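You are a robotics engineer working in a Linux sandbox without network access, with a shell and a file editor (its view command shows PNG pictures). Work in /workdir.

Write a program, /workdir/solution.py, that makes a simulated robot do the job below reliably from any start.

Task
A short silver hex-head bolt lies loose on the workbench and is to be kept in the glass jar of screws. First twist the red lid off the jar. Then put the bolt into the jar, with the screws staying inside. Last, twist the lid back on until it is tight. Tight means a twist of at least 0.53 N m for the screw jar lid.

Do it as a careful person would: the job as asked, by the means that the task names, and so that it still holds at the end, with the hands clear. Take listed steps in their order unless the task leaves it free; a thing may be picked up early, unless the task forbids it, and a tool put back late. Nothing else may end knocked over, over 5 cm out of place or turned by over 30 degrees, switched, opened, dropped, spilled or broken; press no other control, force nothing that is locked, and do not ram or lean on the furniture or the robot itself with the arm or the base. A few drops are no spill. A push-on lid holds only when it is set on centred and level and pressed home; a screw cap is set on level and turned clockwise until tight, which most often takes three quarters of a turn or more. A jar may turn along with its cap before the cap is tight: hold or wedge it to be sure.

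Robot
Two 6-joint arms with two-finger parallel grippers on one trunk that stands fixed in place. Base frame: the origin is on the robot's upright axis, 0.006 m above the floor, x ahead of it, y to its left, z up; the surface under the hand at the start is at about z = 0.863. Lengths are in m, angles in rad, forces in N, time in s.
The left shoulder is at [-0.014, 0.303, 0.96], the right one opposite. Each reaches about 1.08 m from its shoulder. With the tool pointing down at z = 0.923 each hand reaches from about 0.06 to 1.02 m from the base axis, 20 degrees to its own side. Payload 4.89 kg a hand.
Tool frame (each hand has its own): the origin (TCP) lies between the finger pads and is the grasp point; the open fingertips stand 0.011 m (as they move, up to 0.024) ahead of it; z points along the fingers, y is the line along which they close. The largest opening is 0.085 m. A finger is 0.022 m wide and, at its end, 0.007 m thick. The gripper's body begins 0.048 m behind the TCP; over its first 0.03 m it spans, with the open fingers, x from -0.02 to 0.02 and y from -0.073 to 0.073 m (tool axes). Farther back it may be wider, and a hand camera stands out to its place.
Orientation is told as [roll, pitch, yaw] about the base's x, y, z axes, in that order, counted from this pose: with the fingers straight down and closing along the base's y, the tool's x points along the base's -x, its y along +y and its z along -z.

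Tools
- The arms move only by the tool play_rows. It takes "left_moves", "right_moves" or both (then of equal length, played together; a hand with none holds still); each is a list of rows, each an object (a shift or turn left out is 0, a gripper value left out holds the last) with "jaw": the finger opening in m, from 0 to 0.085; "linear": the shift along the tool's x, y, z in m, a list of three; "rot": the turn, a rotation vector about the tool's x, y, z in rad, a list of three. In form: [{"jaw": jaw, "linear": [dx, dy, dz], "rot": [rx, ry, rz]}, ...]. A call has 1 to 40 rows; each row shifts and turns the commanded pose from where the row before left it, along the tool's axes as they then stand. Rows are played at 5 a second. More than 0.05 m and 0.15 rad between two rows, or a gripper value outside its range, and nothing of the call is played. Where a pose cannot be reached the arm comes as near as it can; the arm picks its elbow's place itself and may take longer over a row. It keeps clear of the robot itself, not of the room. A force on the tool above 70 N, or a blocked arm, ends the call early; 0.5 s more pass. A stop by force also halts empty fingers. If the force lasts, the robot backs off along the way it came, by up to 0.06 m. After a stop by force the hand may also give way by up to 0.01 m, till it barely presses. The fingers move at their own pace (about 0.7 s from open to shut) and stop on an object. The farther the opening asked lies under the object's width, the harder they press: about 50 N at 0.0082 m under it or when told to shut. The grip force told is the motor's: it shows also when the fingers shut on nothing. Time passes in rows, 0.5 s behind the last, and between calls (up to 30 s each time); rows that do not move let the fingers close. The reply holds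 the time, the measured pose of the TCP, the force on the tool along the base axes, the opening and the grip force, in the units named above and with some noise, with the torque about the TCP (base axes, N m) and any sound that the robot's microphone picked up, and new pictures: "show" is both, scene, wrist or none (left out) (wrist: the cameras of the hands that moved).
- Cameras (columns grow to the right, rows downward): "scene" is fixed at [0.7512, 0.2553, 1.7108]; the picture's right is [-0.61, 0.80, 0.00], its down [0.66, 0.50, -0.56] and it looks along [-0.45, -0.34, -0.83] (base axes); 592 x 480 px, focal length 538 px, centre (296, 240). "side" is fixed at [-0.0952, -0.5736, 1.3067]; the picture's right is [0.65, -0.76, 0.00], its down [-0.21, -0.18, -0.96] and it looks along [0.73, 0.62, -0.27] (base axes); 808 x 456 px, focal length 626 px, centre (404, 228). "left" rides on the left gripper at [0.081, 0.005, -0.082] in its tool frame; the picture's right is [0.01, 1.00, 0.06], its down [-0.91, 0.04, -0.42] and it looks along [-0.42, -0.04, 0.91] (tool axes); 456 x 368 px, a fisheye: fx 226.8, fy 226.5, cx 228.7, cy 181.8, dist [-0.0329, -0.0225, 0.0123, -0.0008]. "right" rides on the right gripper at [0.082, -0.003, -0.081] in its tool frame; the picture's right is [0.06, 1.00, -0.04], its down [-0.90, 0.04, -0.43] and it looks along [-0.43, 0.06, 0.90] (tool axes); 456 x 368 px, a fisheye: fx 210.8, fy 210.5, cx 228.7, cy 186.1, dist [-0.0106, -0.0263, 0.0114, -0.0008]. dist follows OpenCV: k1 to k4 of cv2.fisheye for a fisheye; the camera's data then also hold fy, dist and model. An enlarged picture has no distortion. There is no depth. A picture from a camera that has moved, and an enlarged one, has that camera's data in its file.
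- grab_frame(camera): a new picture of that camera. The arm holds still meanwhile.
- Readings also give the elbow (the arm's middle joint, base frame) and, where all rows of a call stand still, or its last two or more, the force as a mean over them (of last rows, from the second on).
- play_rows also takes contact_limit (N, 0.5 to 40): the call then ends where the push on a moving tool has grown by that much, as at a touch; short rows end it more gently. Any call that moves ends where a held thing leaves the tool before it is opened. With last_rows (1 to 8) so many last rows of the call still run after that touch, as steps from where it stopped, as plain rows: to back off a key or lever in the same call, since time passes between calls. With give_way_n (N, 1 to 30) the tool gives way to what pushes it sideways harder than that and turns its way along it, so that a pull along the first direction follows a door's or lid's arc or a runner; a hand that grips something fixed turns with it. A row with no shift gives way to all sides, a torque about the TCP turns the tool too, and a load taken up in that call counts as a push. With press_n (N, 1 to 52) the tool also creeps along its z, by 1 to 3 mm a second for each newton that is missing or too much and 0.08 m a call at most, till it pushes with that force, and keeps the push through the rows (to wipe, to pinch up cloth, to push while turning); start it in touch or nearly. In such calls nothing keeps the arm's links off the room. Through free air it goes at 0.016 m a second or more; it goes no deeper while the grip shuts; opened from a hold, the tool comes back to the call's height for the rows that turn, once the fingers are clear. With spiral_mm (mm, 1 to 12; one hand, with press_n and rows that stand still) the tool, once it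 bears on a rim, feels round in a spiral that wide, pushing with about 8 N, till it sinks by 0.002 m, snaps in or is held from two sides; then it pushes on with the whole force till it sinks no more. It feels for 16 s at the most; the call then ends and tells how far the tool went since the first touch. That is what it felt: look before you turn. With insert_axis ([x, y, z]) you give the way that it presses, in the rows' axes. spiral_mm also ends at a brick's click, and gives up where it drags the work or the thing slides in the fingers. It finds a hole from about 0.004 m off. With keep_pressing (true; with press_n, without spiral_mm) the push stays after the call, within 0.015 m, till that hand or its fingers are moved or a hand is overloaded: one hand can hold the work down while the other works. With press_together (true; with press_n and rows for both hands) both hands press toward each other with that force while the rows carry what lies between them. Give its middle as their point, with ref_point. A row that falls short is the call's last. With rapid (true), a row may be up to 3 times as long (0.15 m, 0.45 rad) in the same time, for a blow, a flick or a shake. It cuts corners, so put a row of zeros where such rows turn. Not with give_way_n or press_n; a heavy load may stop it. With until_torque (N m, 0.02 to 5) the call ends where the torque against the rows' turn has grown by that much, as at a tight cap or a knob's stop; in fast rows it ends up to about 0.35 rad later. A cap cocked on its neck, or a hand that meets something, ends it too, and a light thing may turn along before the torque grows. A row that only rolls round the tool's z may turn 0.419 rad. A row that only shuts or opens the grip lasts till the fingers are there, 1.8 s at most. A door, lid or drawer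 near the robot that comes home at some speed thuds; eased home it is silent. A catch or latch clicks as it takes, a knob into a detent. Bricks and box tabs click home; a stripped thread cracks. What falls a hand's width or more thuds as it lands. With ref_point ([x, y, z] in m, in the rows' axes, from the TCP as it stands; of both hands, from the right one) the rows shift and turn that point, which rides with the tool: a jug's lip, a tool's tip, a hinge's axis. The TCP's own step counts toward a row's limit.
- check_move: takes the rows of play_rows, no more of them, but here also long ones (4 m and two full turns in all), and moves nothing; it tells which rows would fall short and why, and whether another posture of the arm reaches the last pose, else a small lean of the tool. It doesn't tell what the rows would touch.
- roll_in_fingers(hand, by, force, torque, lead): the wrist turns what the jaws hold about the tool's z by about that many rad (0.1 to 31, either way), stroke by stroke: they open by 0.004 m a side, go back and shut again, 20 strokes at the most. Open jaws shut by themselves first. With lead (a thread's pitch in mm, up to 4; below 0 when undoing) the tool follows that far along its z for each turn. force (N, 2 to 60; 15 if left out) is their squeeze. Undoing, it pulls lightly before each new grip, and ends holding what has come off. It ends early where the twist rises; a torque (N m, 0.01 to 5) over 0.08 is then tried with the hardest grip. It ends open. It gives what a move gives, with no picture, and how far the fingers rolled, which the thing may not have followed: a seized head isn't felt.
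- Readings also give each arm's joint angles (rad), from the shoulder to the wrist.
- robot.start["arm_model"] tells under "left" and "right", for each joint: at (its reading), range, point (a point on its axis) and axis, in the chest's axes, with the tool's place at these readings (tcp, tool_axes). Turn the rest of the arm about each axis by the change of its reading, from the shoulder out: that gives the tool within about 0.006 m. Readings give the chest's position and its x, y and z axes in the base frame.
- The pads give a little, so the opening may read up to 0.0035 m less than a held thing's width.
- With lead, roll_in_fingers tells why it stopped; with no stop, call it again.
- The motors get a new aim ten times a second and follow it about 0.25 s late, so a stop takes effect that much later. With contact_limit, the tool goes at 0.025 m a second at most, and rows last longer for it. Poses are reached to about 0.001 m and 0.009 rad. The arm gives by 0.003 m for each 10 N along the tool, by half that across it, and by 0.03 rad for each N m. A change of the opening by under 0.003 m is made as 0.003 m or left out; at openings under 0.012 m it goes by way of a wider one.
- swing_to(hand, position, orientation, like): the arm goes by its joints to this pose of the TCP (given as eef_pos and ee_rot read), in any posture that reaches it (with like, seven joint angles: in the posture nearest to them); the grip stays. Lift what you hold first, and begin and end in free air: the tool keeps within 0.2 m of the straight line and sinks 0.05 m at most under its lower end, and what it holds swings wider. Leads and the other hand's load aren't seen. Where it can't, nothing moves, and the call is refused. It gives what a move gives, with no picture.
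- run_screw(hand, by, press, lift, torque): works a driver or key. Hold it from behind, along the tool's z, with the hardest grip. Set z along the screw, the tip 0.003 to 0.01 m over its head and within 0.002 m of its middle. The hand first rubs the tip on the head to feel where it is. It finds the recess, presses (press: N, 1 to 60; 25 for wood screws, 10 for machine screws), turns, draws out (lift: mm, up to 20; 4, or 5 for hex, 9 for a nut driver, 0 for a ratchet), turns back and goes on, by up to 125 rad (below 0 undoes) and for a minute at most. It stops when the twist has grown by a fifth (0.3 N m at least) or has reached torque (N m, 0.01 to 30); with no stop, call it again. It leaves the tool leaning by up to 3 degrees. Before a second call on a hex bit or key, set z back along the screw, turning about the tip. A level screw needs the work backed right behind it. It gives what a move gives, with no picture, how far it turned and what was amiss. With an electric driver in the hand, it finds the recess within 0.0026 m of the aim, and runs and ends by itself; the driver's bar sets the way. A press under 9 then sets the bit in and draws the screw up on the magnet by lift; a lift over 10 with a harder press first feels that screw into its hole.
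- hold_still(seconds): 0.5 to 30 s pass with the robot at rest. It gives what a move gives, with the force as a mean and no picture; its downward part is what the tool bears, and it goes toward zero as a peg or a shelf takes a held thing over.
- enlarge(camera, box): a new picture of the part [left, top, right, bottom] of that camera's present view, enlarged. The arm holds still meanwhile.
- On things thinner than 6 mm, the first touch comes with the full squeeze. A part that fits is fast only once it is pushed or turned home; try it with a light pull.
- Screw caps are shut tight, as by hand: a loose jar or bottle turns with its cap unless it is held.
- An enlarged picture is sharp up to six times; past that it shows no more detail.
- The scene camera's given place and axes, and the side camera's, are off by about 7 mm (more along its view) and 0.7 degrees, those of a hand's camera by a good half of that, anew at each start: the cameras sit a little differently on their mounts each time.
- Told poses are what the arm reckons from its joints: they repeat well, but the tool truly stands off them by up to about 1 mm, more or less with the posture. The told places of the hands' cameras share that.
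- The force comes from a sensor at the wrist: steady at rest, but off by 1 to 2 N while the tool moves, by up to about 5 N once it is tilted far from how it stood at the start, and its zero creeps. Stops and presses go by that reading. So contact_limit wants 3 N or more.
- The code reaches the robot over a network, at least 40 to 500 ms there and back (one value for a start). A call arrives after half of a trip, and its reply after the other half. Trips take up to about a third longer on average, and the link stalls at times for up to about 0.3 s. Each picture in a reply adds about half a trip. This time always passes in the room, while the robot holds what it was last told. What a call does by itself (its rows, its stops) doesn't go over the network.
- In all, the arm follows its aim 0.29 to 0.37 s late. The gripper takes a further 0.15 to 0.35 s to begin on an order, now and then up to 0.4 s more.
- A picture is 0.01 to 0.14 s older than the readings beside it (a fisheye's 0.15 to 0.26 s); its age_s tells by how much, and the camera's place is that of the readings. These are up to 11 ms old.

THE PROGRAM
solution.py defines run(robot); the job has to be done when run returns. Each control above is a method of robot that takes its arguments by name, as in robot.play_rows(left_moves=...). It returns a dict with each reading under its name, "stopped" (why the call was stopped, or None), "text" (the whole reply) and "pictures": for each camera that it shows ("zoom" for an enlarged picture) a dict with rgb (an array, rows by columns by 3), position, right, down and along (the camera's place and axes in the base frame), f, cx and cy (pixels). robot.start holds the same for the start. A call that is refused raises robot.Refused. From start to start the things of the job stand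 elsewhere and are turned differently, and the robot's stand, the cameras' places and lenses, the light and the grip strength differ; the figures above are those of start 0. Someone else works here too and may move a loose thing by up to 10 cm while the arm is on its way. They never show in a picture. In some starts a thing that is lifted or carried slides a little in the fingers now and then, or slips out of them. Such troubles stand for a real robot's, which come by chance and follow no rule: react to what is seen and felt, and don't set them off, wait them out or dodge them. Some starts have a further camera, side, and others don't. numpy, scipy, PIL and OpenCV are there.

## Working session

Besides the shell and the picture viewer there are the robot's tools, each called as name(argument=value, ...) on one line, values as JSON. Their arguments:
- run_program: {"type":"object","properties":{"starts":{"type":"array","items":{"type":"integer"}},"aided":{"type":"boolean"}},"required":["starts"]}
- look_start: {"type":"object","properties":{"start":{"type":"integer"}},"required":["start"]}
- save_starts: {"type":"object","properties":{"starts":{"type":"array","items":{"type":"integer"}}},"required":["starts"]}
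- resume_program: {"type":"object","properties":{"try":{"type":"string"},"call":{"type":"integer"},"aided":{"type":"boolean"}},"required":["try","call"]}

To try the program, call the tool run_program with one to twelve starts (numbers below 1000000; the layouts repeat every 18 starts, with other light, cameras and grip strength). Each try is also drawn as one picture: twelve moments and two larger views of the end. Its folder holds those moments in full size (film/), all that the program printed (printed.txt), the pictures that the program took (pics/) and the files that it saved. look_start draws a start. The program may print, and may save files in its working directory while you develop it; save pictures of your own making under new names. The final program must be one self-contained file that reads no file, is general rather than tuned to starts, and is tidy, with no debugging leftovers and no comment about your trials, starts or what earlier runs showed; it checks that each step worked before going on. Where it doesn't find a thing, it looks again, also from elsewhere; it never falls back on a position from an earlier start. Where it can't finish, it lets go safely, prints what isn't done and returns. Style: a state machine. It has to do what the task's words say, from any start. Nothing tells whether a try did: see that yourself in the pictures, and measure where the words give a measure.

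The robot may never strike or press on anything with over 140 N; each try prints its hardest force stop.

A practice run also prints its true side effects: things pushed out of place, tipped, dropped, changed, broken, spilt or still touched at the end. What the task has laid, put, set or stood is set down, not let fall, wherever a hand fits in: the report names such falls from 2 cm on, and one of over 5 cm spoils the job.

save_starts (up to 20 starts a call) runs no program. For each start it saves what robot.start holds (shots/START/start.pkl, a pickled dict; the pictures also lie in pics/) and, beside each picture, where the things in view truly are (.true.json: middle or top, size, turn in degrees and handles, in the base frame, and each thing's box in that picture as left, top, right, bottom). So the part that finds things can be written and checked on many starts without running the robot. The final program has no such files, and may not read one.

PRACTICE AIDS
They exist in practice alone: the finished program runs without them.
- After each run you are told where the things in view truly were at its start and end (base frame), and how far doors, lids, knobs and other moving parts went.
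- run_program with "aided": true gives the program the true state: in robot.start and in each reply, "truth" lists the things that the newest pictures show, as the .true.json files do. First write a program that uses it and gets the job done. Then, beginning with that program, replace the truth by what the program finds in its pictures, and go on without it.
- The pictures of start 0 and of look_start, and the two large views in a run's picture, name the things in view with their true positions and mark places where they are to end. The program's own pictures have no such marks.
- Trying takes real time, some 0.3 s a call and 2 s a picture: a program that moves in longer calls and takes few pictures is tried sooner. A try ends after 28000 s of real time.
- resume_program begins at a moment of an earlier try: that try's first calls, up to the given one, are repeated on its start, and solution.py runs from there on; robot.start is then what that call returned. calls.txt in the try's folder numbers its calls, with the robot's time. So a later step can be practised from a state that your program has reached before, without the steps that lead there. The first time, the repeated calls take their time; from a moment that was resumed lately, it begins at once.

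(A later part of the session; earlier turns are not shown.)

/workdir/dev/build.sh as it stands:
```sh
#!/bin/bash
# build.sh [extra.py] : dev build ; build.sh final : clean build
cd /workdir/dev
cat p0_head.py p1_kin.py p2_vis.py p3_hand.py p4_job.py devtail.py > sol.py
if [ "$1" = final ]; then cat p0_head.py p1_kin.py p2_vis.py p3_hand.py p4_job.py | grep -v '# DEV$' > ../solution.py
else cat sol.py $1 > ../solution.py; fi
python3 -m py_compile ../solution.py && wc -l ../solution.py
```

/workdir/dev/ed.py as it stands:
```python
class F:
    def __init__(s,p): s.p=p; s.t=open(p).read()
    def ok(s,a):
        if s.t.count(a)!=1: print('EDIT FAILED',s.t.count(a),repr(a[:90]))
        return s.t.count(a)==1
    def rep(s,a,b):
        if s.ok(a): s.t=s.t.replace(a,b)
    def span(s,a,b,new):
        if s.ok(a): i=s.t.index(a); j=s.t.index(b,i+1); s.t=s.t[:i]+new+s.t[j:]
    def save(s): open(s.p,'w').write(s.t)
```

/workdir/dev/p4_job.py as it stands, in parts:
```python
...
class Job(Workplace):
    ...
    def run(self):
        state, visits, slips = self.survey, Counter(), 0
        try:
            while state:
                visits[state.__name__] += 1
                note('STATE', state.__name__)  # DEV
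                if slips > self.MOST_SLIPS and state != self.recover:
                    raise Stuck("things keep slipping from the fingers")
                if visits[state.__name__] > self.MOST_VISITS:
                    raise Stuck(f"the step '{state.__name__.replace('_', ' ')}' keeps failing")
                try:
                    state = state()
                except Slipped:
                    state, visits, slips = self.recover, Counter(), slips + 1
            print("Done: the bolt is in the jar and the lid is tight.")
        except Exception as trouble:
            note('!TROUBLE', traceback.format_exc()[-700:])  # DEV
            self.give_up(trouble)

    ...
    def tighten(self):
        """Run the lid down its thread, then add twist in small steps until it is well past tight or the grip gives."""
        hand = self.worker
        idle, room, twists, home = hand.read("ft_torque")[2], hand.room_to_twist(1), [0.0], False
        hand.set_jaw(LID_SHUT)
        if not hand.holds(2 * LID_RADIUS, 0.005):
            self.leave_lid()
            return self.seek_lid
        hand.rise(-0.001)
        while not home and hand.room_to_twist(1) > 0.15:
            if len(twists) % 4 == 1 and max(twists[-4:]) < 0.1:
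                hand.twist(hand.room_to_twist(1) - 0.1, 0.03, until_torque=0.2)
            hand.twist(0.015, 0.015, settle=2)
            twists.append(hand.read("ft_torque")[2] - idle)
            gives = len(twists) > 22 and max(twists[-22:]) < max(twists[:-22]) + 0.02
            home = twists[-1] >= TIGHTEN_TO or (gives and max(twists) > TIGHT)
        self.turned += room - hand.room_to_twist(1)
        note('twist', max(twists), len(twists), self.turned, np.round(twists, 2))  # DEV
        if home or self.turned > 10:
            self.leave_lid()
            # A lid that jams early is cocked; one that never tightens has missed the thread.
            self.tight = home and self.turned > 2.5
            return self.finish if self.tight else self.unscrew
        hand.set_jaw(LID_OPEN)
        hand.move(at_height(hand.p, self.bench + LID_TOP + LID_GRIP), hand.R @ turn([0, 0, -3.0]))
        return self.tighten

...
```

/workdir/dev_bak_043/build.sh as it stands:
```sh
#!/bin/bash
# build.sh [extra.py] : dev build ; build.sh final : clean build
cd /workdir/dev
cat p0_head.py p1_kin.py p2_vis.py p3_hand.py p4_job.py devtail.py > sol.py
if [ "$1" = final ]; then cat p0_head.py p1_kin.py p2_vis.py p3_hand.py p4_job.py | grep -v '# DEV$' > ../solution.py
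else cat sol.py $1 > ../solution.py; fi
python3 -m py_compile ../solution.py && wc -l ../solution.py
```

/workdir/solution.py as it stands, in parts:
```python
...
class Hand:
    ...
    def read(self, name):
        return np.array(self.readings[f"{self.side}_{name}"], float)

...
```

View /workdir/runs/043_start1104/film.png

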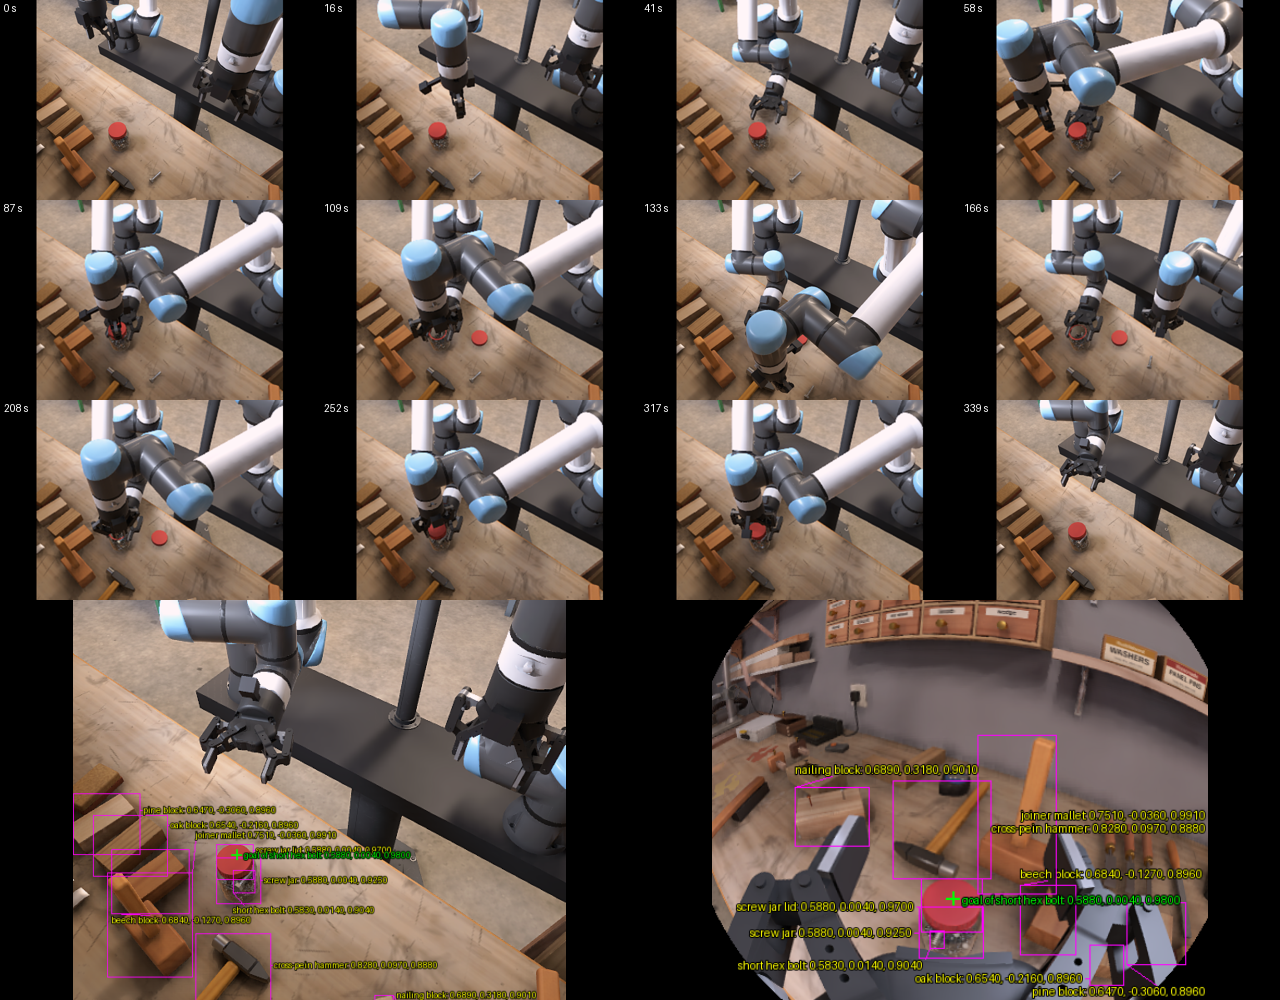

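```bash
cd /workdir/dev && cat > edit.py <<'E'
from ed import F
f = F('p4_job.py')
f.rep('''                except Slipped:
''', '''                except Slipped as thing:
                    print(f"The {thing} slipped from the fingers.")
''')
f.rep('''            return self.finish if self.tight else self.unscrew
''', '''            if not self.tight:
                return self.unscrew
            print(f"The lid is screwed on by {self.turned / (2 * math.pi):.2f} turns and tightened with {max(twists):.2f} N m.")
            return self.finish
''')
f.save()
E
python3 edit.py && ./build.sh final && diff ../final_043.py ../solution.py; python3 -c "import ast;ast.parse(open('/workdir/solution.py').read())" && cp ../solution.py ../final_044.py && md5sum ../solution.py
```

```text
1576 ../solution.py
1099c1099,1100
<                 except Slipped:
---
>                 except Slipped as thing:
>                     print(f"The {thing} slipped from the fingers.")
1495c1496,1499
<             return self.finish if self.tight else self.unscrew
---
>             if not self.tight:
>                 return self.unscrew
>             print(f"The lid is screwed on by {self.turned / (2 * math.pi):.2f} turns and tightened with {max(twists):.2f} N m.")
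>             return self.finish
5ac7e8dd4e987c64bdbc90180c0e6273  ../solution.py
```

run_program(starts=[1208,1214,1216,1218,1220,1221,1223,1233,1242,1245,1247,1249], aided=false)

```text
start 1208: the program ran to its end; ended at 291 s after 141 calls; force stops 0; side effects: none; picture: runs/044_start1208/film.png
truly, at the start (base frame, m): screw jar middle [0.501, 0.032, 0.92], turned 70.0 degrees; short hex bolt middle [0.677, 0.156, 0.88], turned 160.0 degrees; screw jar lid middle [0.501, 0.032, 0.965], turned 70.0 degrees; steel nail middle [0.788, 0.404, 0.934], slid to 0.0 (shut 0.0, open 0.021); copper nail middle [0.781, 0.474, 0.934], slid to 0.0 (shut 0.0, open 0.021); nailing block middle [0.784, 0.439, 0.896], turned 96.0 degrees
truly, at the end (base frame, m): screw jar middle [0.5, 0.032, 0.92], turned 69.0 degrees; short hex bolt middle [0.5, 0.043, 0.9], turned 154.0 degrees; screw jar lid middle [0.5, 0.032, 0.965], turned 118.0 degrees; beech block middle [0.806, 0.039, 0.891], turned 10.0 degrees
truly, parts that move: steel nail slides from 0 (shut) to 21 (open) mm: 0 at the start, 0 to 0 on the way, 0 at the end; copper nail slides from 0 (shut) to 21 (open) mm: 0 at the start, 0 to 0 on the way, 0 at the end; joiner bench bit drawer slides from 0 (shut) to 336 (open) mm: 0 at the start, 0 to 0 on the way, 0 at the end; cordless screwdriver bit turns from 0 (shut) to 360 (open) degrees: -0 at the start, -0 to -0 on the way, -0 at the end; joiner bench fixings drawer slides from 0 (shut) to 336 (open) mm: 0 at the start, 0 to 0 on the way, 0 at the end; joiner bench marking drawer slides from 0 (shut) to 336 (open) mm: 0 at the start, 0 to 0 on the way, 0 at the end; walnut peg slides from 0 (shut) to 21 (open) mm: 0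 at the start, 0 to 0 on the way, 0 at the end
The lid is screwed on by 0.76 turns and tightened with 1.17 N m.
Done: the bolt is in the jar and the lid is tight.

start 1214: the program ran to its end; ended at 321 s after 162 calls; force stops 0; side effects: none; picture: runs/044_start1214/film.png
truly, at the start (base frame, m): screw jar middle [0.399, -0.143, 0.918], turned 90.0 degrees; short hex bolt middle [0.488, -0.045, 0.877], turned 70.0 degrees; screw jar lid middle [0.399, -0.143, 0.963], turned 90.0 degrees; cordless screwdriver bit middle [0.684, -0.433, 1.034], turned to -0.0 degrees (shut 0.0, open 360.0); pine block middle [0.592, -0.257, 0.889], turned 4.0 degrees; cork sanding block middle [0.562, -0.359, 0.885], turned 9.0 degrees
truly, at the end (base frame, m): screw jar middle [0.392, -0.144, 0.918], turned 94.0 degrees; short hex bolt middle [0.386, -0.138, 0.898], turned 98.0 degrees; screw jar lid middle [0.392, -0.144, 0.963], turned -176.0 degrees; oak block middle [0.588, -0.168, 0.889], turned 2.0 degrees; pine block middle [0.592, -0.257, 0.889], turned 4.0 degrees; beech block middle [0.61, -0.08, 0.889], turned 2.0 degrees; cork sanding block middle [0.562, -0.359, 0.885], turned 9.0 degrees; nailing block middle [0.64, 0.319, 0.894], turned 89.0 degrees
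truly, parts that move: cordless screwdriver bit turns from 0 (shut) to 360 (open) degrees: -0 at the start, -0 to -0 on the way, -0 at the end; steel nail slides from 0 (shut) to 21 (open) mm: 0 at the start, 0 to 0 on the way, 0 at the end; copper nail slides from 0 (shut) to 21 (open) mm: 0 at the start, 0 to 0 on the way, 0 at the end; joiner bench bit drawer slides from 0 (shut) to 336 (open) mm: 0 at the start, 0 to 0 on the way, 0 at the end; joiner bench fixings drawer slides from 0 (shut) to 336 (open) mm: 0 at the start, 0 to 0 on the way, 0 at the end; joiner bench marking drawer slides from 0 (shut) to 336 (open) mm: 0 at the start, 0 to 0 on the way, 0 at the end
The lid is screwed on by 0.76 turns and tightened with 1.14 N m.
Done: the bolt is in the jar and the lid is tight.

start 1216: the program ran to its end; ended at 265 s after 129 calls; force stops 0; side effects: none; picture: runs/044_start1216/film.png
truly, at the start (base frame, m): screw jar middle [0.456, -0.045, 0.926], turned 46.0 degrees; short hex bolt middle [0.597, 0.288, 0.885], turned 163.0 degrees; screw jar lid middle [0.456, -0.045, 0.971], turned 46.0 degrees; steel nail middle [0.785, 0.333, 0.94], slid to 0.0 (shut 0.0, open 0.021); oak block middle [0.738, -0.12, 0.897], turned -2.0 degrees; pine block middle [0.733, -0.21, 0.897], turned -9.0 degrees; cork sanding block middle [0.687, -0.307, 0.893], turned 7.0 degrees; copper nail middle [0.789, 0.403, 0.94], slid to 0.0 (shut 0.0, open 0.021)
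truly, at the end (base frame, m): screw jar middle [0.456, -0.045, 0.926], turned 46.0 degrees; short hex bolt middle [0.455, -0.037, 0.906], turned 121.0 degrees; screw jar lid middle [0.456, -0.045, 0.971], turned 85.0 degrees; oak block middle [0.738, -0.12, 0.897], turned -2.0 degrees; pine block middle [0.733, -0.21, 0.897], turned -9.0 degrees; cork sanding block middle [0.687, -0.307, 0.893], turned 7.0 degrees
truly, parts that move: steel nail slides from 0 (shut) to 21 (open) mm: 0 at the start, 0 to 0 on the way, 0 at the end; copper nail slides from 0 (shut) to 21 (open) mm: 0 at the start, 0 to 0 on the way, 0 at the end; cordless screwdriver bit turns from 0 (shut) to 360 (open) degrees: -0 at the start, -0 to -0 on the way, -0 at the end; joiner bench bit drawer slides from 0 (shut) to 336 (open) mm: 0 at the start, 0 to 0 on the way, 0 at the end; joiner bench marking drawer slides from 0 (shut) to 336 (open) mm: 0 at the start, 0 to 0 on the way, 0 at the end; walnut peg slides from 0 (shut) to 21 (open) mm: 0 at the start, 0 to 0 on the way, 0 at the end
The lid is screwed on by 0.76 turns and tightened with 1.15 N m.
Done: the bolt is in the jar and the lid is tight.

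start 1218: the program ran to its end; ended at 385 s after 200 calls; force stops 0; side effects: none; picture: runs/044_start1218/film.png
truly, at the start (base frame, m): screw jar middle [0.484, -0.305, 0.911], turned 177.0 degrees; short hex bolt middle [0.592, 0.239, 0.87], turned -109.0 degrees; screw jar lid middle [0.484, -0.305, 0.956], turned 177.0 degrees; cork sanding block middle [0.675, -0.431, 0.878], turned 6.0 degrees; pine block middle [0.723, -0.334, 0.882], turned -10.0 degrees; cordless screwdriver bit middle [0.794, -0.511, 1.027], turned to -0.0 degrees (shut 0.0, open 360.0); oak block middle [0.729, -0.244, 0.882], turned -3.0 degrees
truly, at the end (base frame, m): screw jar middle [0.483, -0.305, 0.911], turned 176.0 degrees; short hex bolt middle [0.487, -0.3, 0.892], turned 38.0 degrees; screw jar lid middle [0.483, -0.305, 0.956], turned -135.0 degrees; cork sanding block middle [0.675, -0.431, 0.878], turned 6.0 degrees; pine block middle [0.723, -0.334, 0.882], turned -10.0 degrees; oak block middle [0.729, -0.244, 0.882], turned -3.0 degrees; beech block middle [0.736, -0.155, 0.882], turned 0.0 degrees
truly, parts that move: cordless screwdriver bit turns from 0 (shut) to 360 (open) degrees: -0 at the start, -0 to -0 on the way, -0 at the end; joiner bench bit drawer slides from 0 (shut) to 336 (open) mm: 0 at the start, 0 to 0 on the way, 0 at the end; steel nail slides from 0 (shut) to 21 (open) mm: 0 at the start, 0 to 0 on the way, 0 at the end; joiner bench marking drawer slides from 0 (shut) to 336 (open) mm: 0 at the start, 0 to 0 on the way, 0 at the end; walnut peg slides from 0 (shut) to 21 (open) mm: 0 at the start, 0 to 0 on the way, 0 at the end; copper nail slides from 0 (shut) to 21 (open) mm: 0 at the start, 0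 to 0 on the way, 0 at the end
The bolt slipped from the fingers.
The bolt slipped from the fingers.
The lid is screwed on by 0.76 turns and tightened with 1.14 N m.
Done: the bolt is in the jar and the lid is tight.

start 1220: the program ran to its end; ended at 280 s after 131 calls; force stops 0; side effects: none; picture: runs/044_start1220/film.png
truly, at the start (base frame, m): screw jar middle [0.51, 0.02, 0.927], turned 69.0 degrees; short hex bolt middle [0.487, 0.269, 0.886], turned -173.0 degrees; screw jar lid middle [0.51, 0.02, 0.972], turned 69.0 degrees
truly, at the end (base frame, m): screw jar middle [0.512, 0.021, 0.927], turned 69.0 degrees; short hex bolt middle [0.503, 0.024, 0.909], turned -162.0 degrees; screw jar lid middle [0.512, 0.021, 0.972], turned 128.0 degrees; beech block middle [0.79, -0.068, 0.898], turned 7.0 degrees; oak block middle [0.795, -0.158, 0.898], turned 5.0 degrees
truly, parts that move: joiner bench bit drawer slides from 0 (shut) to 336 (open) mm: 0 at the start, 0 to 0 on the way, 0 at the end; steel nail slides from 0 (shut) to 21 (open) mm: 0 at the start, 0 to 0 on the way, 0 at the end; copper nail slides from 0 (shut) to 21 (open) mm: 0 at the start, 0 to 0 on the way, 0 at the end; joiner bench fixings drawer slides from 0 (shut) to 336 (open) mm: 0 at the start, 0 to 0 on the way, 0 at the end; joiner bench marking drawer slides from 0 (shut) to 336 (open) mm: 0 at the start, 0 to 0 on the way, 0 at the end
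The lid is screwed on by 0.76 turns and tightened with 1.19 N m.
Done: the bolt is in the jar and the lid is tight.

start 1221: the program ran to its end; ended at 294 s after 142 calls; force stops 0; side effects: none; picture: runs/044_start1221/film.png
truly, at the start (base frame, m): screw jar middle [0.502, -0.105, 0.926], turned -56.0 degrees; short hex bolt middle [0.558, -0.004, 0.885], turned 56.0 degrees; screw jar lid middle [0.502, -0.105, 0.971], turned -56.0 degrees; oak block middle [0.805, -0.261, 0.897], turned 1.0 degrees
truly, at the end (base frame, m): screw jar middle [0.503, -0.105, 0.926], turned -54.0 degrees; short hex bolt middle [0.505, -0.099, 0.906], turned 116.0 degrees; screw jar lid middle [0.503, -0.105, 0.971], turned -5.0 degrees; beech block middle [0.805, -0.171, 0.897], turned 4.0 degrees
truly, parts that move: steel nail slides from 0 (shut) to 21 (open) mm: 0 at the start, 0 to 0 on the way, 0 at the end; joiner bench bit drawer slides from 0 (shut) to 336 (open) mm: 0 at the start, 0 to 0 on the way, 0 at the end; copper nail slides from 0 (shut) to 21 (open) mm: 0 at the start, 0 to 0 on the way, 0 at the end; joiner bench marking drawer slides from 0 (shut) to 336 (open) mm: 0 at the start, 0 to 0 on the way, 0 at the end; walnut peg slides from 0 (shut) to 21 (open) mm: 0 at the start, 0 to 0 on the way, 0 at the end
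The lid is screwed on by 0.76 turns and tightened with 1.11 N m.
Done: the bolt is in the jar and the lid is tight.

start 1223: the program ran to its end; ended at 295 s after 150 calls; force stops 0; side effects: none; picture: runs/044_start1223/film.png
truly, at the start (base frame, m): screw jar middle [0.501, -0.148, 0.925], turned 141.0 degrees; short hex bolt middle [0.631, 0.212, 0.884], turned 176.0 degrees; cordless screwdriver bit middle [0.75, -0.429, 1.041], turned to -0.0 degrees (shut 0.0, open 360.0); screw jar lid middle [0.501, -0.148, 0.97], turned 141.0 degrees; cork sanding block middle [0.631, -0.35, 0.892], turned 6.0 degrees; pine block middle [0.677, -0.253, 0.896], turned -9.0 degrees; wooden smoothing plane middle [0.678, -0.554, 0.931], turned 91.0 degrees; oak block middle [0.654, -0.161, 0.896], turned 2.0 degrees; cordless drill bit middle [0.714, -0.699, 1.041], turned to 0.0 degrees (shut 0.0, open 360.0)
truly, at the end (base frame, m): screw jar middle [0.5, -0.149, 0.925], turned 141.0 degrees; short hex bolt middle [0.497, -0.141, 0.905], turned 120.0 degrees; screw jar lid middle [0.5, -0.149, 0.97], turned -177.0 degrees; oak block middle [0.654, -0.161, 0.896], turned 2.0 degrees; beech block middle [0.655, -0.073, 0.896], turned 2.0 degrees; pine block middle [0.677, -0.253, 0.896], turned -9.0 degrees; cork sanding block middle [0.631, -0.35, 0.892], turned 6.0 degrees; cordless screwdriver bit middle [0.75, -0.429, 1.041], turned to -0.0 degrees (shut 0.0, open 360.0); joiner mallet middle [0.779, 0.018, 0.991], turned -9.0 degrees
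truly, parts that move: cordless screwdriver bit turns from 0 (shut) to 360 (open) degrees: -0 at the start, -0 to -0 on the way, -0 at the end; cordless drill bit turns from 0 (shut) to 360 (open) degrees: 0 at the start, 0 to 0 on the way, 0 at the end; joiner bench bit drawer slides from 0 (shut) to 336 (open) mm: 0 at the start, 0 to 0 on the way, 0 at the end; joiner bench fixings drawer slides from 0 (shut) to 336 (open) mm: 0 at the start, 0 to 0 on the way, 0 at the end; joiner bench marking drawer slides from 0 (shut) to 336 (open) mm: 0 at the start, 0 to 0 on the way, 0 at the end; walnut peg slides from 0 (shut) to 21 (open) mm: 0 at the start, 0 to 0 on the way, 0 at the end; steel nail slides from 0 (shut) to 21 (open) mm: 0 at the start, 0 to 0 on the way, 0 at the end; copper nail slides from 0 (shut) to 21 (open) mm: 0 at the start, 0 to 0 on the way, 0 at the end
The lid is screwed on by 0.76 turns and tightened with 1.16 N m.
Done: the bolt is in the jar and the lid is tight.

start 1233: the program ran to its end; ended at 333 s after 156 calls; force stops 0; side effects: none; picture: runs/044_start1233/film.png
truly, at the start (base frame, m): screw jar middle [0.595, -0.142, 0.91], turned 152.0 degrees; short hex bolt middle [0.415, 0.299, 0.869], turned 176.0 degrees; screw jar lid middle [0.595, -0.142, 0.955], turned 152.0 degrees; steel nail middle [0.694, 0.382, 0.924], slid to 0.0 (shut 0.0, open 0.021); cork sanding block middle [0.703, -0.265, 0.877], turned 16.0 degrees; cordless screwdriver bit middle [0.833, -0.323, 1.026], turned to -0.0 degrees (shut 0.0, open 360.0); copper nail middle [0.686, 0.452, 0.924], slid to 0.0 (shut 0.0, open 0.021); nailing block middle [0.69, 0.417, 0.886], turned 96.0 degrees; pine block middle [0.732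, -0.162, 0.881], turned 1.0 degrees; joiner mallet middle [0.847, 0.123, 0.889], turned -179.0 degrees; beech block middle [0.713, 0.017, 0.881], turned 10.0 degrees; cross-pein hammer middle [0.839, 0.267, 0.873], turned -171.0 degrees
truly, at the end (base frame, m): screw jar middle [0.59, -0.145, 0.91], turned 149.0 degrees; short hex bolt middle [0.583, -0.14, 0.892], turned 178.0 degrees; screw jar lid middle [0.59, -0.145, 0.955], turned -173.0 degrees; pine block middle [0.732, -0.162, 0.881], turned 1.0 degrees; cork sanding block middle [0.703, -0.265, 0.877], turned 16.0 degrees; oak block middle [0.711, -0.07, 0.881], turned 9.0 degrees; beech block middle [0.713, 0.017, 0.881], turned 10.0 degrees; cordless screwdriver bit middle [0.833, -0.323, 1.026], turned to -0.0 degrees (shut 0.0, open 360.0); steel nail middle [0.694, 0.382, 0.924], slid to 0.0 (shut 0.0, open 0.021); wooden smoothing plane middle [0.784, -0.458, 0.916], turned 101.0 degrees; copper nail middle [0.686, 0.452, 0.924], slid to 0.0 (shut 0.0, open 0.021); joiner mallet middle [0.847, 0.123, 0.889], turned -179.0 degrees
truly, parts that move: steel nail slides from 0 (shut) to 21 (open) mm: 0 at the start, 0 to 0 on the way, 0 at the end; cordless screwdriver bit turns from 0 (shut) to 360 (open) degrees: -0 at the start, -0 to -0 on the way, -0 at the end; copper nail slides from 0 (shut) to 21 (open) mm: 0 at the start, 0 to 0 on the way, 0 at the end; joiner bench bit drawer slides from 0 (shut) to 336 (open) mm: 0 at the start, 0 to 0 on the way, 0 at the end; cordless screwdriver trigger slides from 0 (shut) to 8 (open) mm: -0 at the start, -0 to -0 on the way, -0 at the end; joiner bench fixings drawer slides from 0 (shut) to 336 (open) mm: 0 at the start, 0 to 0 on the way, 0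 at the end
The lid is screwed on by 0.76 turns and tightened with 1.16 N m.
Done: the bolt is in the jar and the lid is tight.

start 1242: the program ran to its end; ended at 300 s after 156 calls; force stops 0; side effects: none; picture: runs/044_start1242/film.png
truly, at the start (base frame, m): screw jar middle [0.507, -0.188, 0.912], turned -164.0 degrees; short hex bolt middle [0.499, 0.186, 0.871], turned 39.0 degrees; screw jar lid middle [0.507, -0.188, 0.957], turned -164.0 degrees; cordless screwdriver bit middle [0.73, -0.43, 1.028], turned to -0.0 degrees (shut 0.0, open 360.0); cork sanding block middle [0.606, -0.359, 0.879], turned 10.0 degrees; pine block middle [0.646, -0.259, 0.883], turned -6.0 degrees; oak block middle [0.657, -0.169, 0.883], turned 2.0 degrees; beech block middle [0.646, -0.079, 0.883], turned 4.0 degrees; nailing block middle [0.666, 0.321, 0.888], turned 90.0 degrees; joiner mallet middle [0.791, 0.012, 0.891], turned 175.0 degrees; wooden smoothing plane middle [0.666, -0.559, 0.918], turned 95.0 degrees
truly, at the end (base frame, m): screw jar middle [0.507, -0.188, 0.912], turned -165.0 degrees; short hex bolt middle [0.518, -0.187, 0.892], turned 68.0 degrees; screw jar lid middle [0.507, -0.188, 0.957], turned -126.0 degrees; pine block middle [0.646, -0.259, 0.883], turned -6.0 degrees; oak block middle [0.657, -0.169, 0.883], turned 2.0 degrees; beech block middle [0.646, -0.079, 0.883], turned 4.0 degrees; cork sanding block middle [0.606, -0.359, 0.879], turned 10.0 degrees; cordless screwdriver bit middle [0.73, -0.43, 1.028], turned to -0.0 degrees (shut 0.0, open 360.0); steel nail middle [0.666, 0.286, 0.926], slid to 0.0 (shut 0.0, open 0.021); copper nail middle [0.666, 0.356, 0.926], slid to 0.0 (shut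 0.0, open 0.021); joiner mallet middle [0.791, 0.012, 0.891], turned 175.0 degrees; nailing block middle [0.666, 0.321, 0.888], turned 90.0 degrees
truly, parts that move: cordless screwdriver bit turns from 0 (shut) to 360 (open) degrees: -0 at the start, -0 to -0 on the way, -0 at the end; steel nail slides from 0 (shut) to 21 (open) mm: 0 at the start, 0 to 0 on the way, 0 at the end; copper nail slides from 0 (shut) to 21 (open) mm: 0 at the start, 0 to 0 on the way, 0 at the end; cordless screwdriver trigger slides from 0 (shut) to 8 (open) mm: -0 at the start, -0 to -0 on the way, -0 at the end; joiner bench bit drawer slides from 0 (shut) to 336 (open) mm: 0 at the start, 0 to 0 on the way, 0 at the end; joiner bench fixings drawer slides from 0 (shut) to 336 (open) mm: 0 at the start, 0 to 0 on the way, 0 at the end; joiner bench marking drawer slides from 0 (shut) to 336 (open) mm: 0 at the start, 0 to 0 on the way, 0 at the end; walnut peg slides from 0 (shut) to 21 (open) mm: 0 at the start, 0 to 0 on the way, 0 at the end
The lid is screwed on by 0.76 turns and tightened with 1.05 N m.
Done: the bolt is in the jar and the lid is tight.

start 1245: the program ran to its end; ended at 392 s after 180 calls; force stops 0; side effects: none; picture: runs/044_start1245/film.png
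truly, at the start (base frame, m): screw jar middle [0.487, -0.042, 0.916], turned -4.0 degrees; short hex bolt middle [0.543, 0.345, 0.876], turned 102.0 degrees; screw jar lid middle [0.487, -0.042, 0.961], turned -4.0 degrees; steel nail middle [0.735, 0.346, 0.93], slid to 0.0 (shut 0.0, open 0.021); copper nail middle [0.732, 0.416, 0.93], slid to 0.0 (shut 0.0, open 0.021); nailing block middle [0.733, 0.381, 0.892], turned 93.0 degrees
truly, at the end (base frame, m): screw jar middle [0.488, -0.043, 0.916], turned -5.0 degrees; short hex bolt middle [0.486, -0.042, 0.898], turned -168.0 degrees; screw jar lid middle [0.488, -0.043, 0.961], turned 35.0 degrees; beech block middle [0.733, -0.02, 0.887], turned 7.0 degrees; oak block middle [0.738, -0.109, 0.887], turned 4.0 degrees; pine block middle [0.742, -0.199, 0.887], turned -3.0 degrees; cork sanding block middle [0.707, -0.301, 0.883], turned 13.0 degrees
truly, parts that move: steel nail slides from 0 (shut) to 21 (open) mm: 0 at the start, 0 to 0 on the way, 0 at the end; copper nail slides from 0 (shut) to 21 (open) mm: 0 at the start, 0 to 0 on the way, 0 at the end; cordless screwdriver bit turns from 0 (shut) to 360 (open) degrees: -0 at the start, -0 to -0 on the way, -0 at the end; joiner bench bit drawer slides from 0 (shut) to 336 (open) mm: 0 at the start, 0 to 0 on the way, 0 at the end; joiner bench fixings drawer slides from 0 (shut) to 336 (open) mm: 0 at the start, 0 to 0 on the way, 0 at the end; joiner bench marking drawer slides from 0 (shut) to 336 (open) mm: 0 at the start, 0 to 0 on the way, 0 at the end; zinc hinge screw head turns from 0 (shut) to 2880 (open) degrees: 0 at the start, 0 to 0 on the way, 0 at the end; zinc hinge screw slides from 0 (shut) to 16 (open) mm: 0 at the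 start, 0 to 0 on the way, 0 at the end
The bolt slipped from the fingers.
The lid is screwed on by 0.76 turns and tightened with 1.05 N m.
Done: the bolt is in the jar and the lid is tight.

start 1247: the program ran to its end; ended at 348 s after 144 calls; force stops 0; side effects: none; picture: runs/044_start1247/film.png
truly, at the start (base frame, m): screw jar middle [0.529, 0.017, 0.917], turned -99.0 degrees; short hex bolt middle [0.534, 0.183, 0.876], turned -110.0 degrees; screw jar lid middle [0.529, 0.017, 0.962], turned -99.0 degrees
truly, at the end (base frame, m): screw jar middle [0.529, 0.016, 0.917], turned -99.0 degrees; short hex bolt middle [0.535, 0.024, 0.898], turned 122.0 degrees; screw jar lid middle [0.529, 0.016, 0.962], turned -39.0 degrees; beech block middle [0.801, -0.159, 0.888], turned 3.0 degrees
truly, parts that move: steel nail slides from 0 (shut) to 21 (open) mm: 0 at the start, 0 to 0 on the way, 0 at the end; joiner bench bit drawer slides from 0 (shut) to 336 (open) mm: 0 at the start, 0 to 0 on the way, 0 at the end; copper nail slides from 0 (shut) to 21 (open) mm: 0 at the start, 0 to 0 on the way, 0 at the end; joiner bench marking drawer slides from 0 (shut) to 336 (open) mm: 0 at the start, 0 to 0 on the way, 0 at the end; walnut peg slides from 0 (shut) to 21 (open) mm: 0 at the start, 0 to 0 on the way, 0 at the end
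The bolt slipped from the fingers.
The lid is screwed on by 0.76 turns and tightened with 1.14 N m.
Done: the bolt is in the jar and the lid is tight.

start 1249: the program ran to its end; ended at 283 s after 130 calls; force stops 0; side effects: none; picture: runs/044_start1249/film.png
truly, at the start (base frame, m): screw jar middle [0.613, 0.095, 0.922], turned 22.0 degrees; short hex bolt middle [0.642, 0.176, 0.881], turned 143.0 degrees; screw jar lid middle [0.613, 0.095, 0.967], turned 22.0 degrees
truly, at the end (base frame, m): screw jar middle [0.609, 0.094, 0.922], turned 16.0 degrees; short hex bolt middle [0.611, 0.104, 0.901], turned 137.0 degrees; screw jar lid middle [0.609, 0.094, 0.967], turned 76.0 degrees; steel nail middle [0.798, 0.265, 0.936], slid to 0.0 (shut 0.0, open 0.021); beech block middle [0.815, -0.101, 0.893], turned 10.0 degrees; joiner mallet middle [0.89, 0.004, 0.988], turned 1.0 degrees; nailing block middle [0.794, 0.299, 0.898], turned 96.0 degrees; copper nail middle [0.79, 0.334, 0.936], slid to 0.0 (shut 0.0, open 0.021); cross-pein hammer middle [0.942, 0.148, 0.885], turned -171.0 degrees; oak block middle [0.824, -0.19, 0.893], turned 7.0 degrees
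truly, parts that move: steel nail slides from 0 (shut) to 21 (open) mm: 0 at the start, 0 to 0 on the way, 0 at the end; joiner bench bit drawer slides from 0 (shut) to 336 (open) mm: 0 at the start, 0 to 0 on the way, 0 at the end; small wedge drawer slides from 0 (shut) to 115 (open) mm: 0 at the start, 0 to 0 on the way, 0 at the end; small jig knob drawer slides from 0 (shut) to 115 (open) mm: 0 at the start, 0 to 0 on the way, 0 at the end; small knob drawer slides from 0 (shut) to 115 (open) mm: 0 at the start, 0 to 0 on the way, 0 at the end; copper nail slides from 0 (shut) to 21 (open) mm: 0 at the start, 0 to 0 on the way, 0 at the end; walnut peg slides from 0 (shut) to 21 (open) mm: 0 at the start, 0 to 0 on the way, 0 at the end
The lid is screwed on by 0.76 turns and tightened with 1.18 N m.
Done: the bolt is in the jar and the lid is tight.
```

```bash
cd /workdir && ls runs/044_start1218/film && python3 - <<'E'
import glob
from PIL import Image, ImageDraw
ims=[]
for d in sorted(glob.glob('runs/044_start*')):
    f=sorted(glob.glob(d+'/pics/*scene*.png'))[-1]
    im=Image.open(f).convert('RGB').resize((400,324)); ImageDraw.Draw(im).text((4,4),d[-4:],fill='yellow'); ims.append(im)
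M=Image.new('RGB',(1600,972))
for i,im in enumerate(ims): M.paste(im,(i%4*400,i//4*324))
M.save('pics/ends_044.png')
E
cmp solution.py runs/044_start1218/solution.py && echo same
```

```text
00_0s.png
01_22s.png
02_40s.png
03_69s.png
04_105s.png
05_129s.png
06_163s.png
07_185s.png
08_237s.png
09_280s.png
10_332s.png
11_385s.png
same
```

View /workdir/runs/044_start1218/film.png

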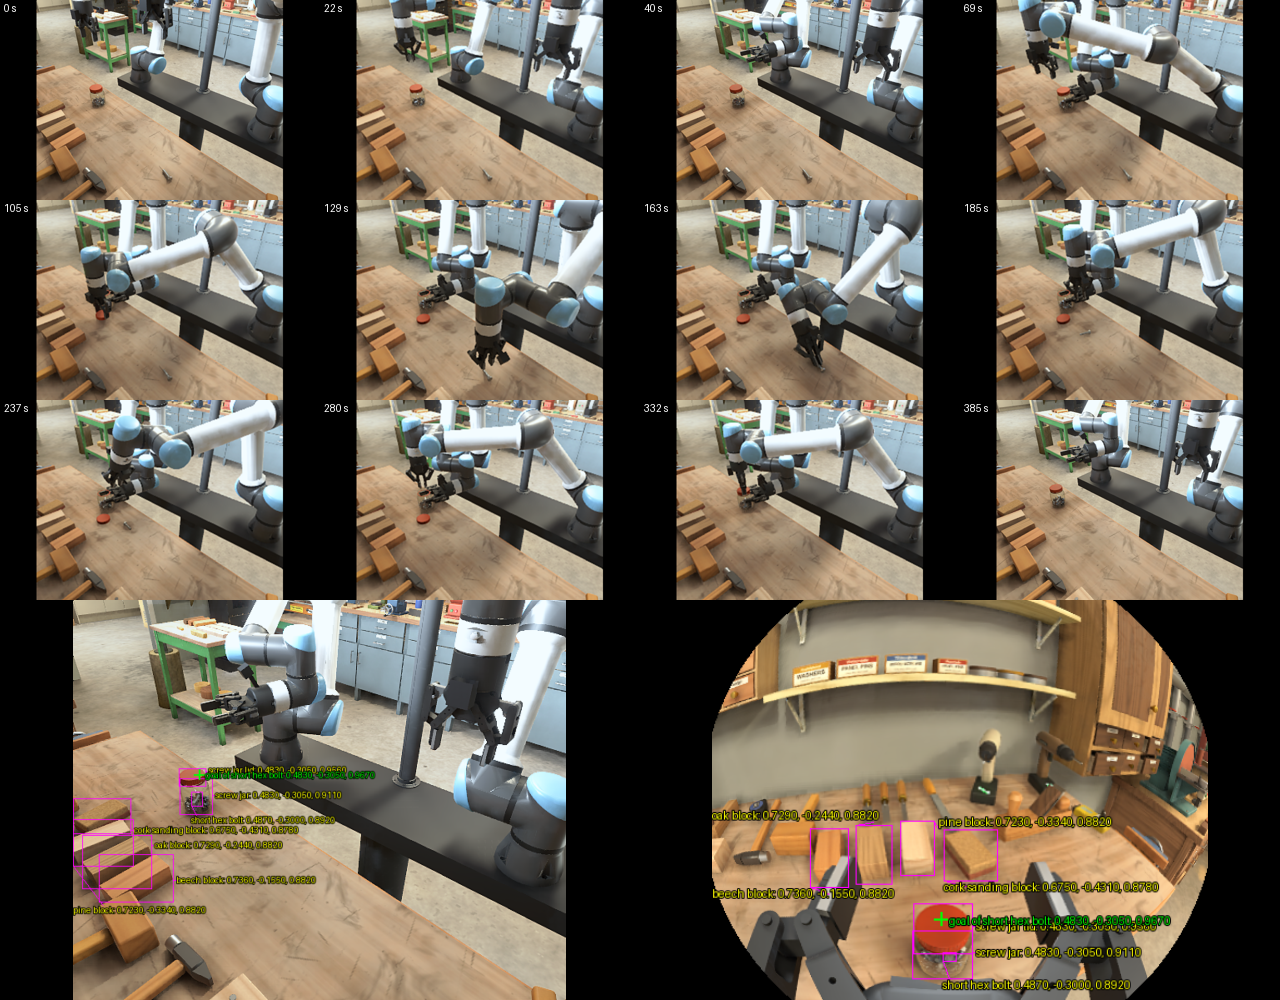

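View /workdir/pics/ends_044.png

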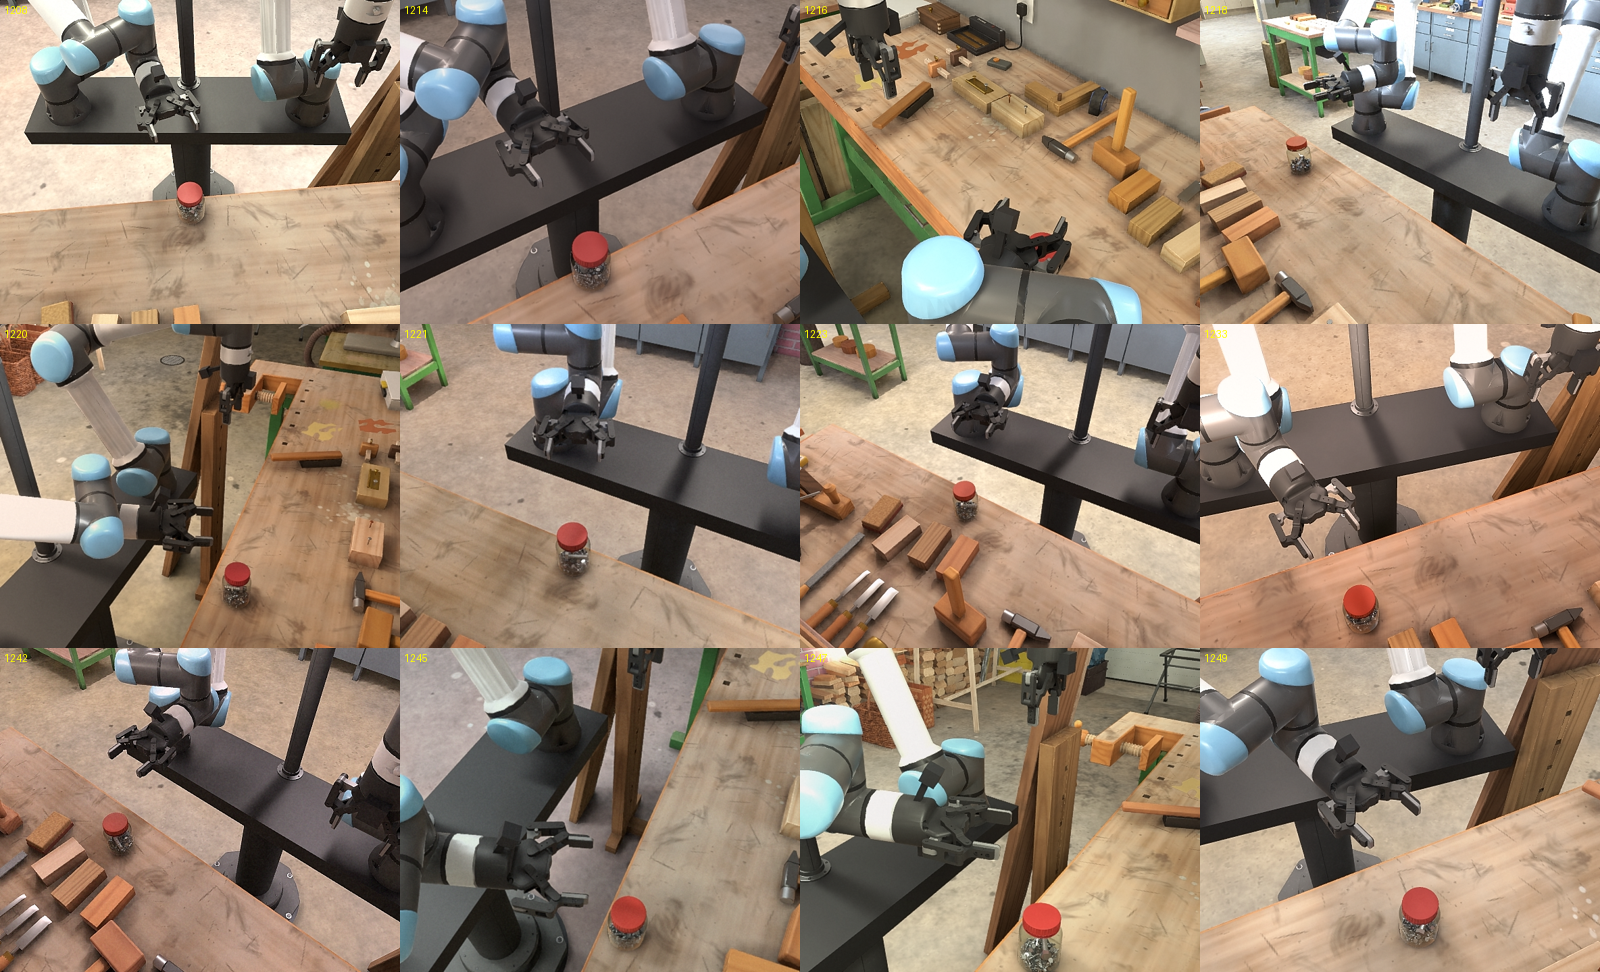

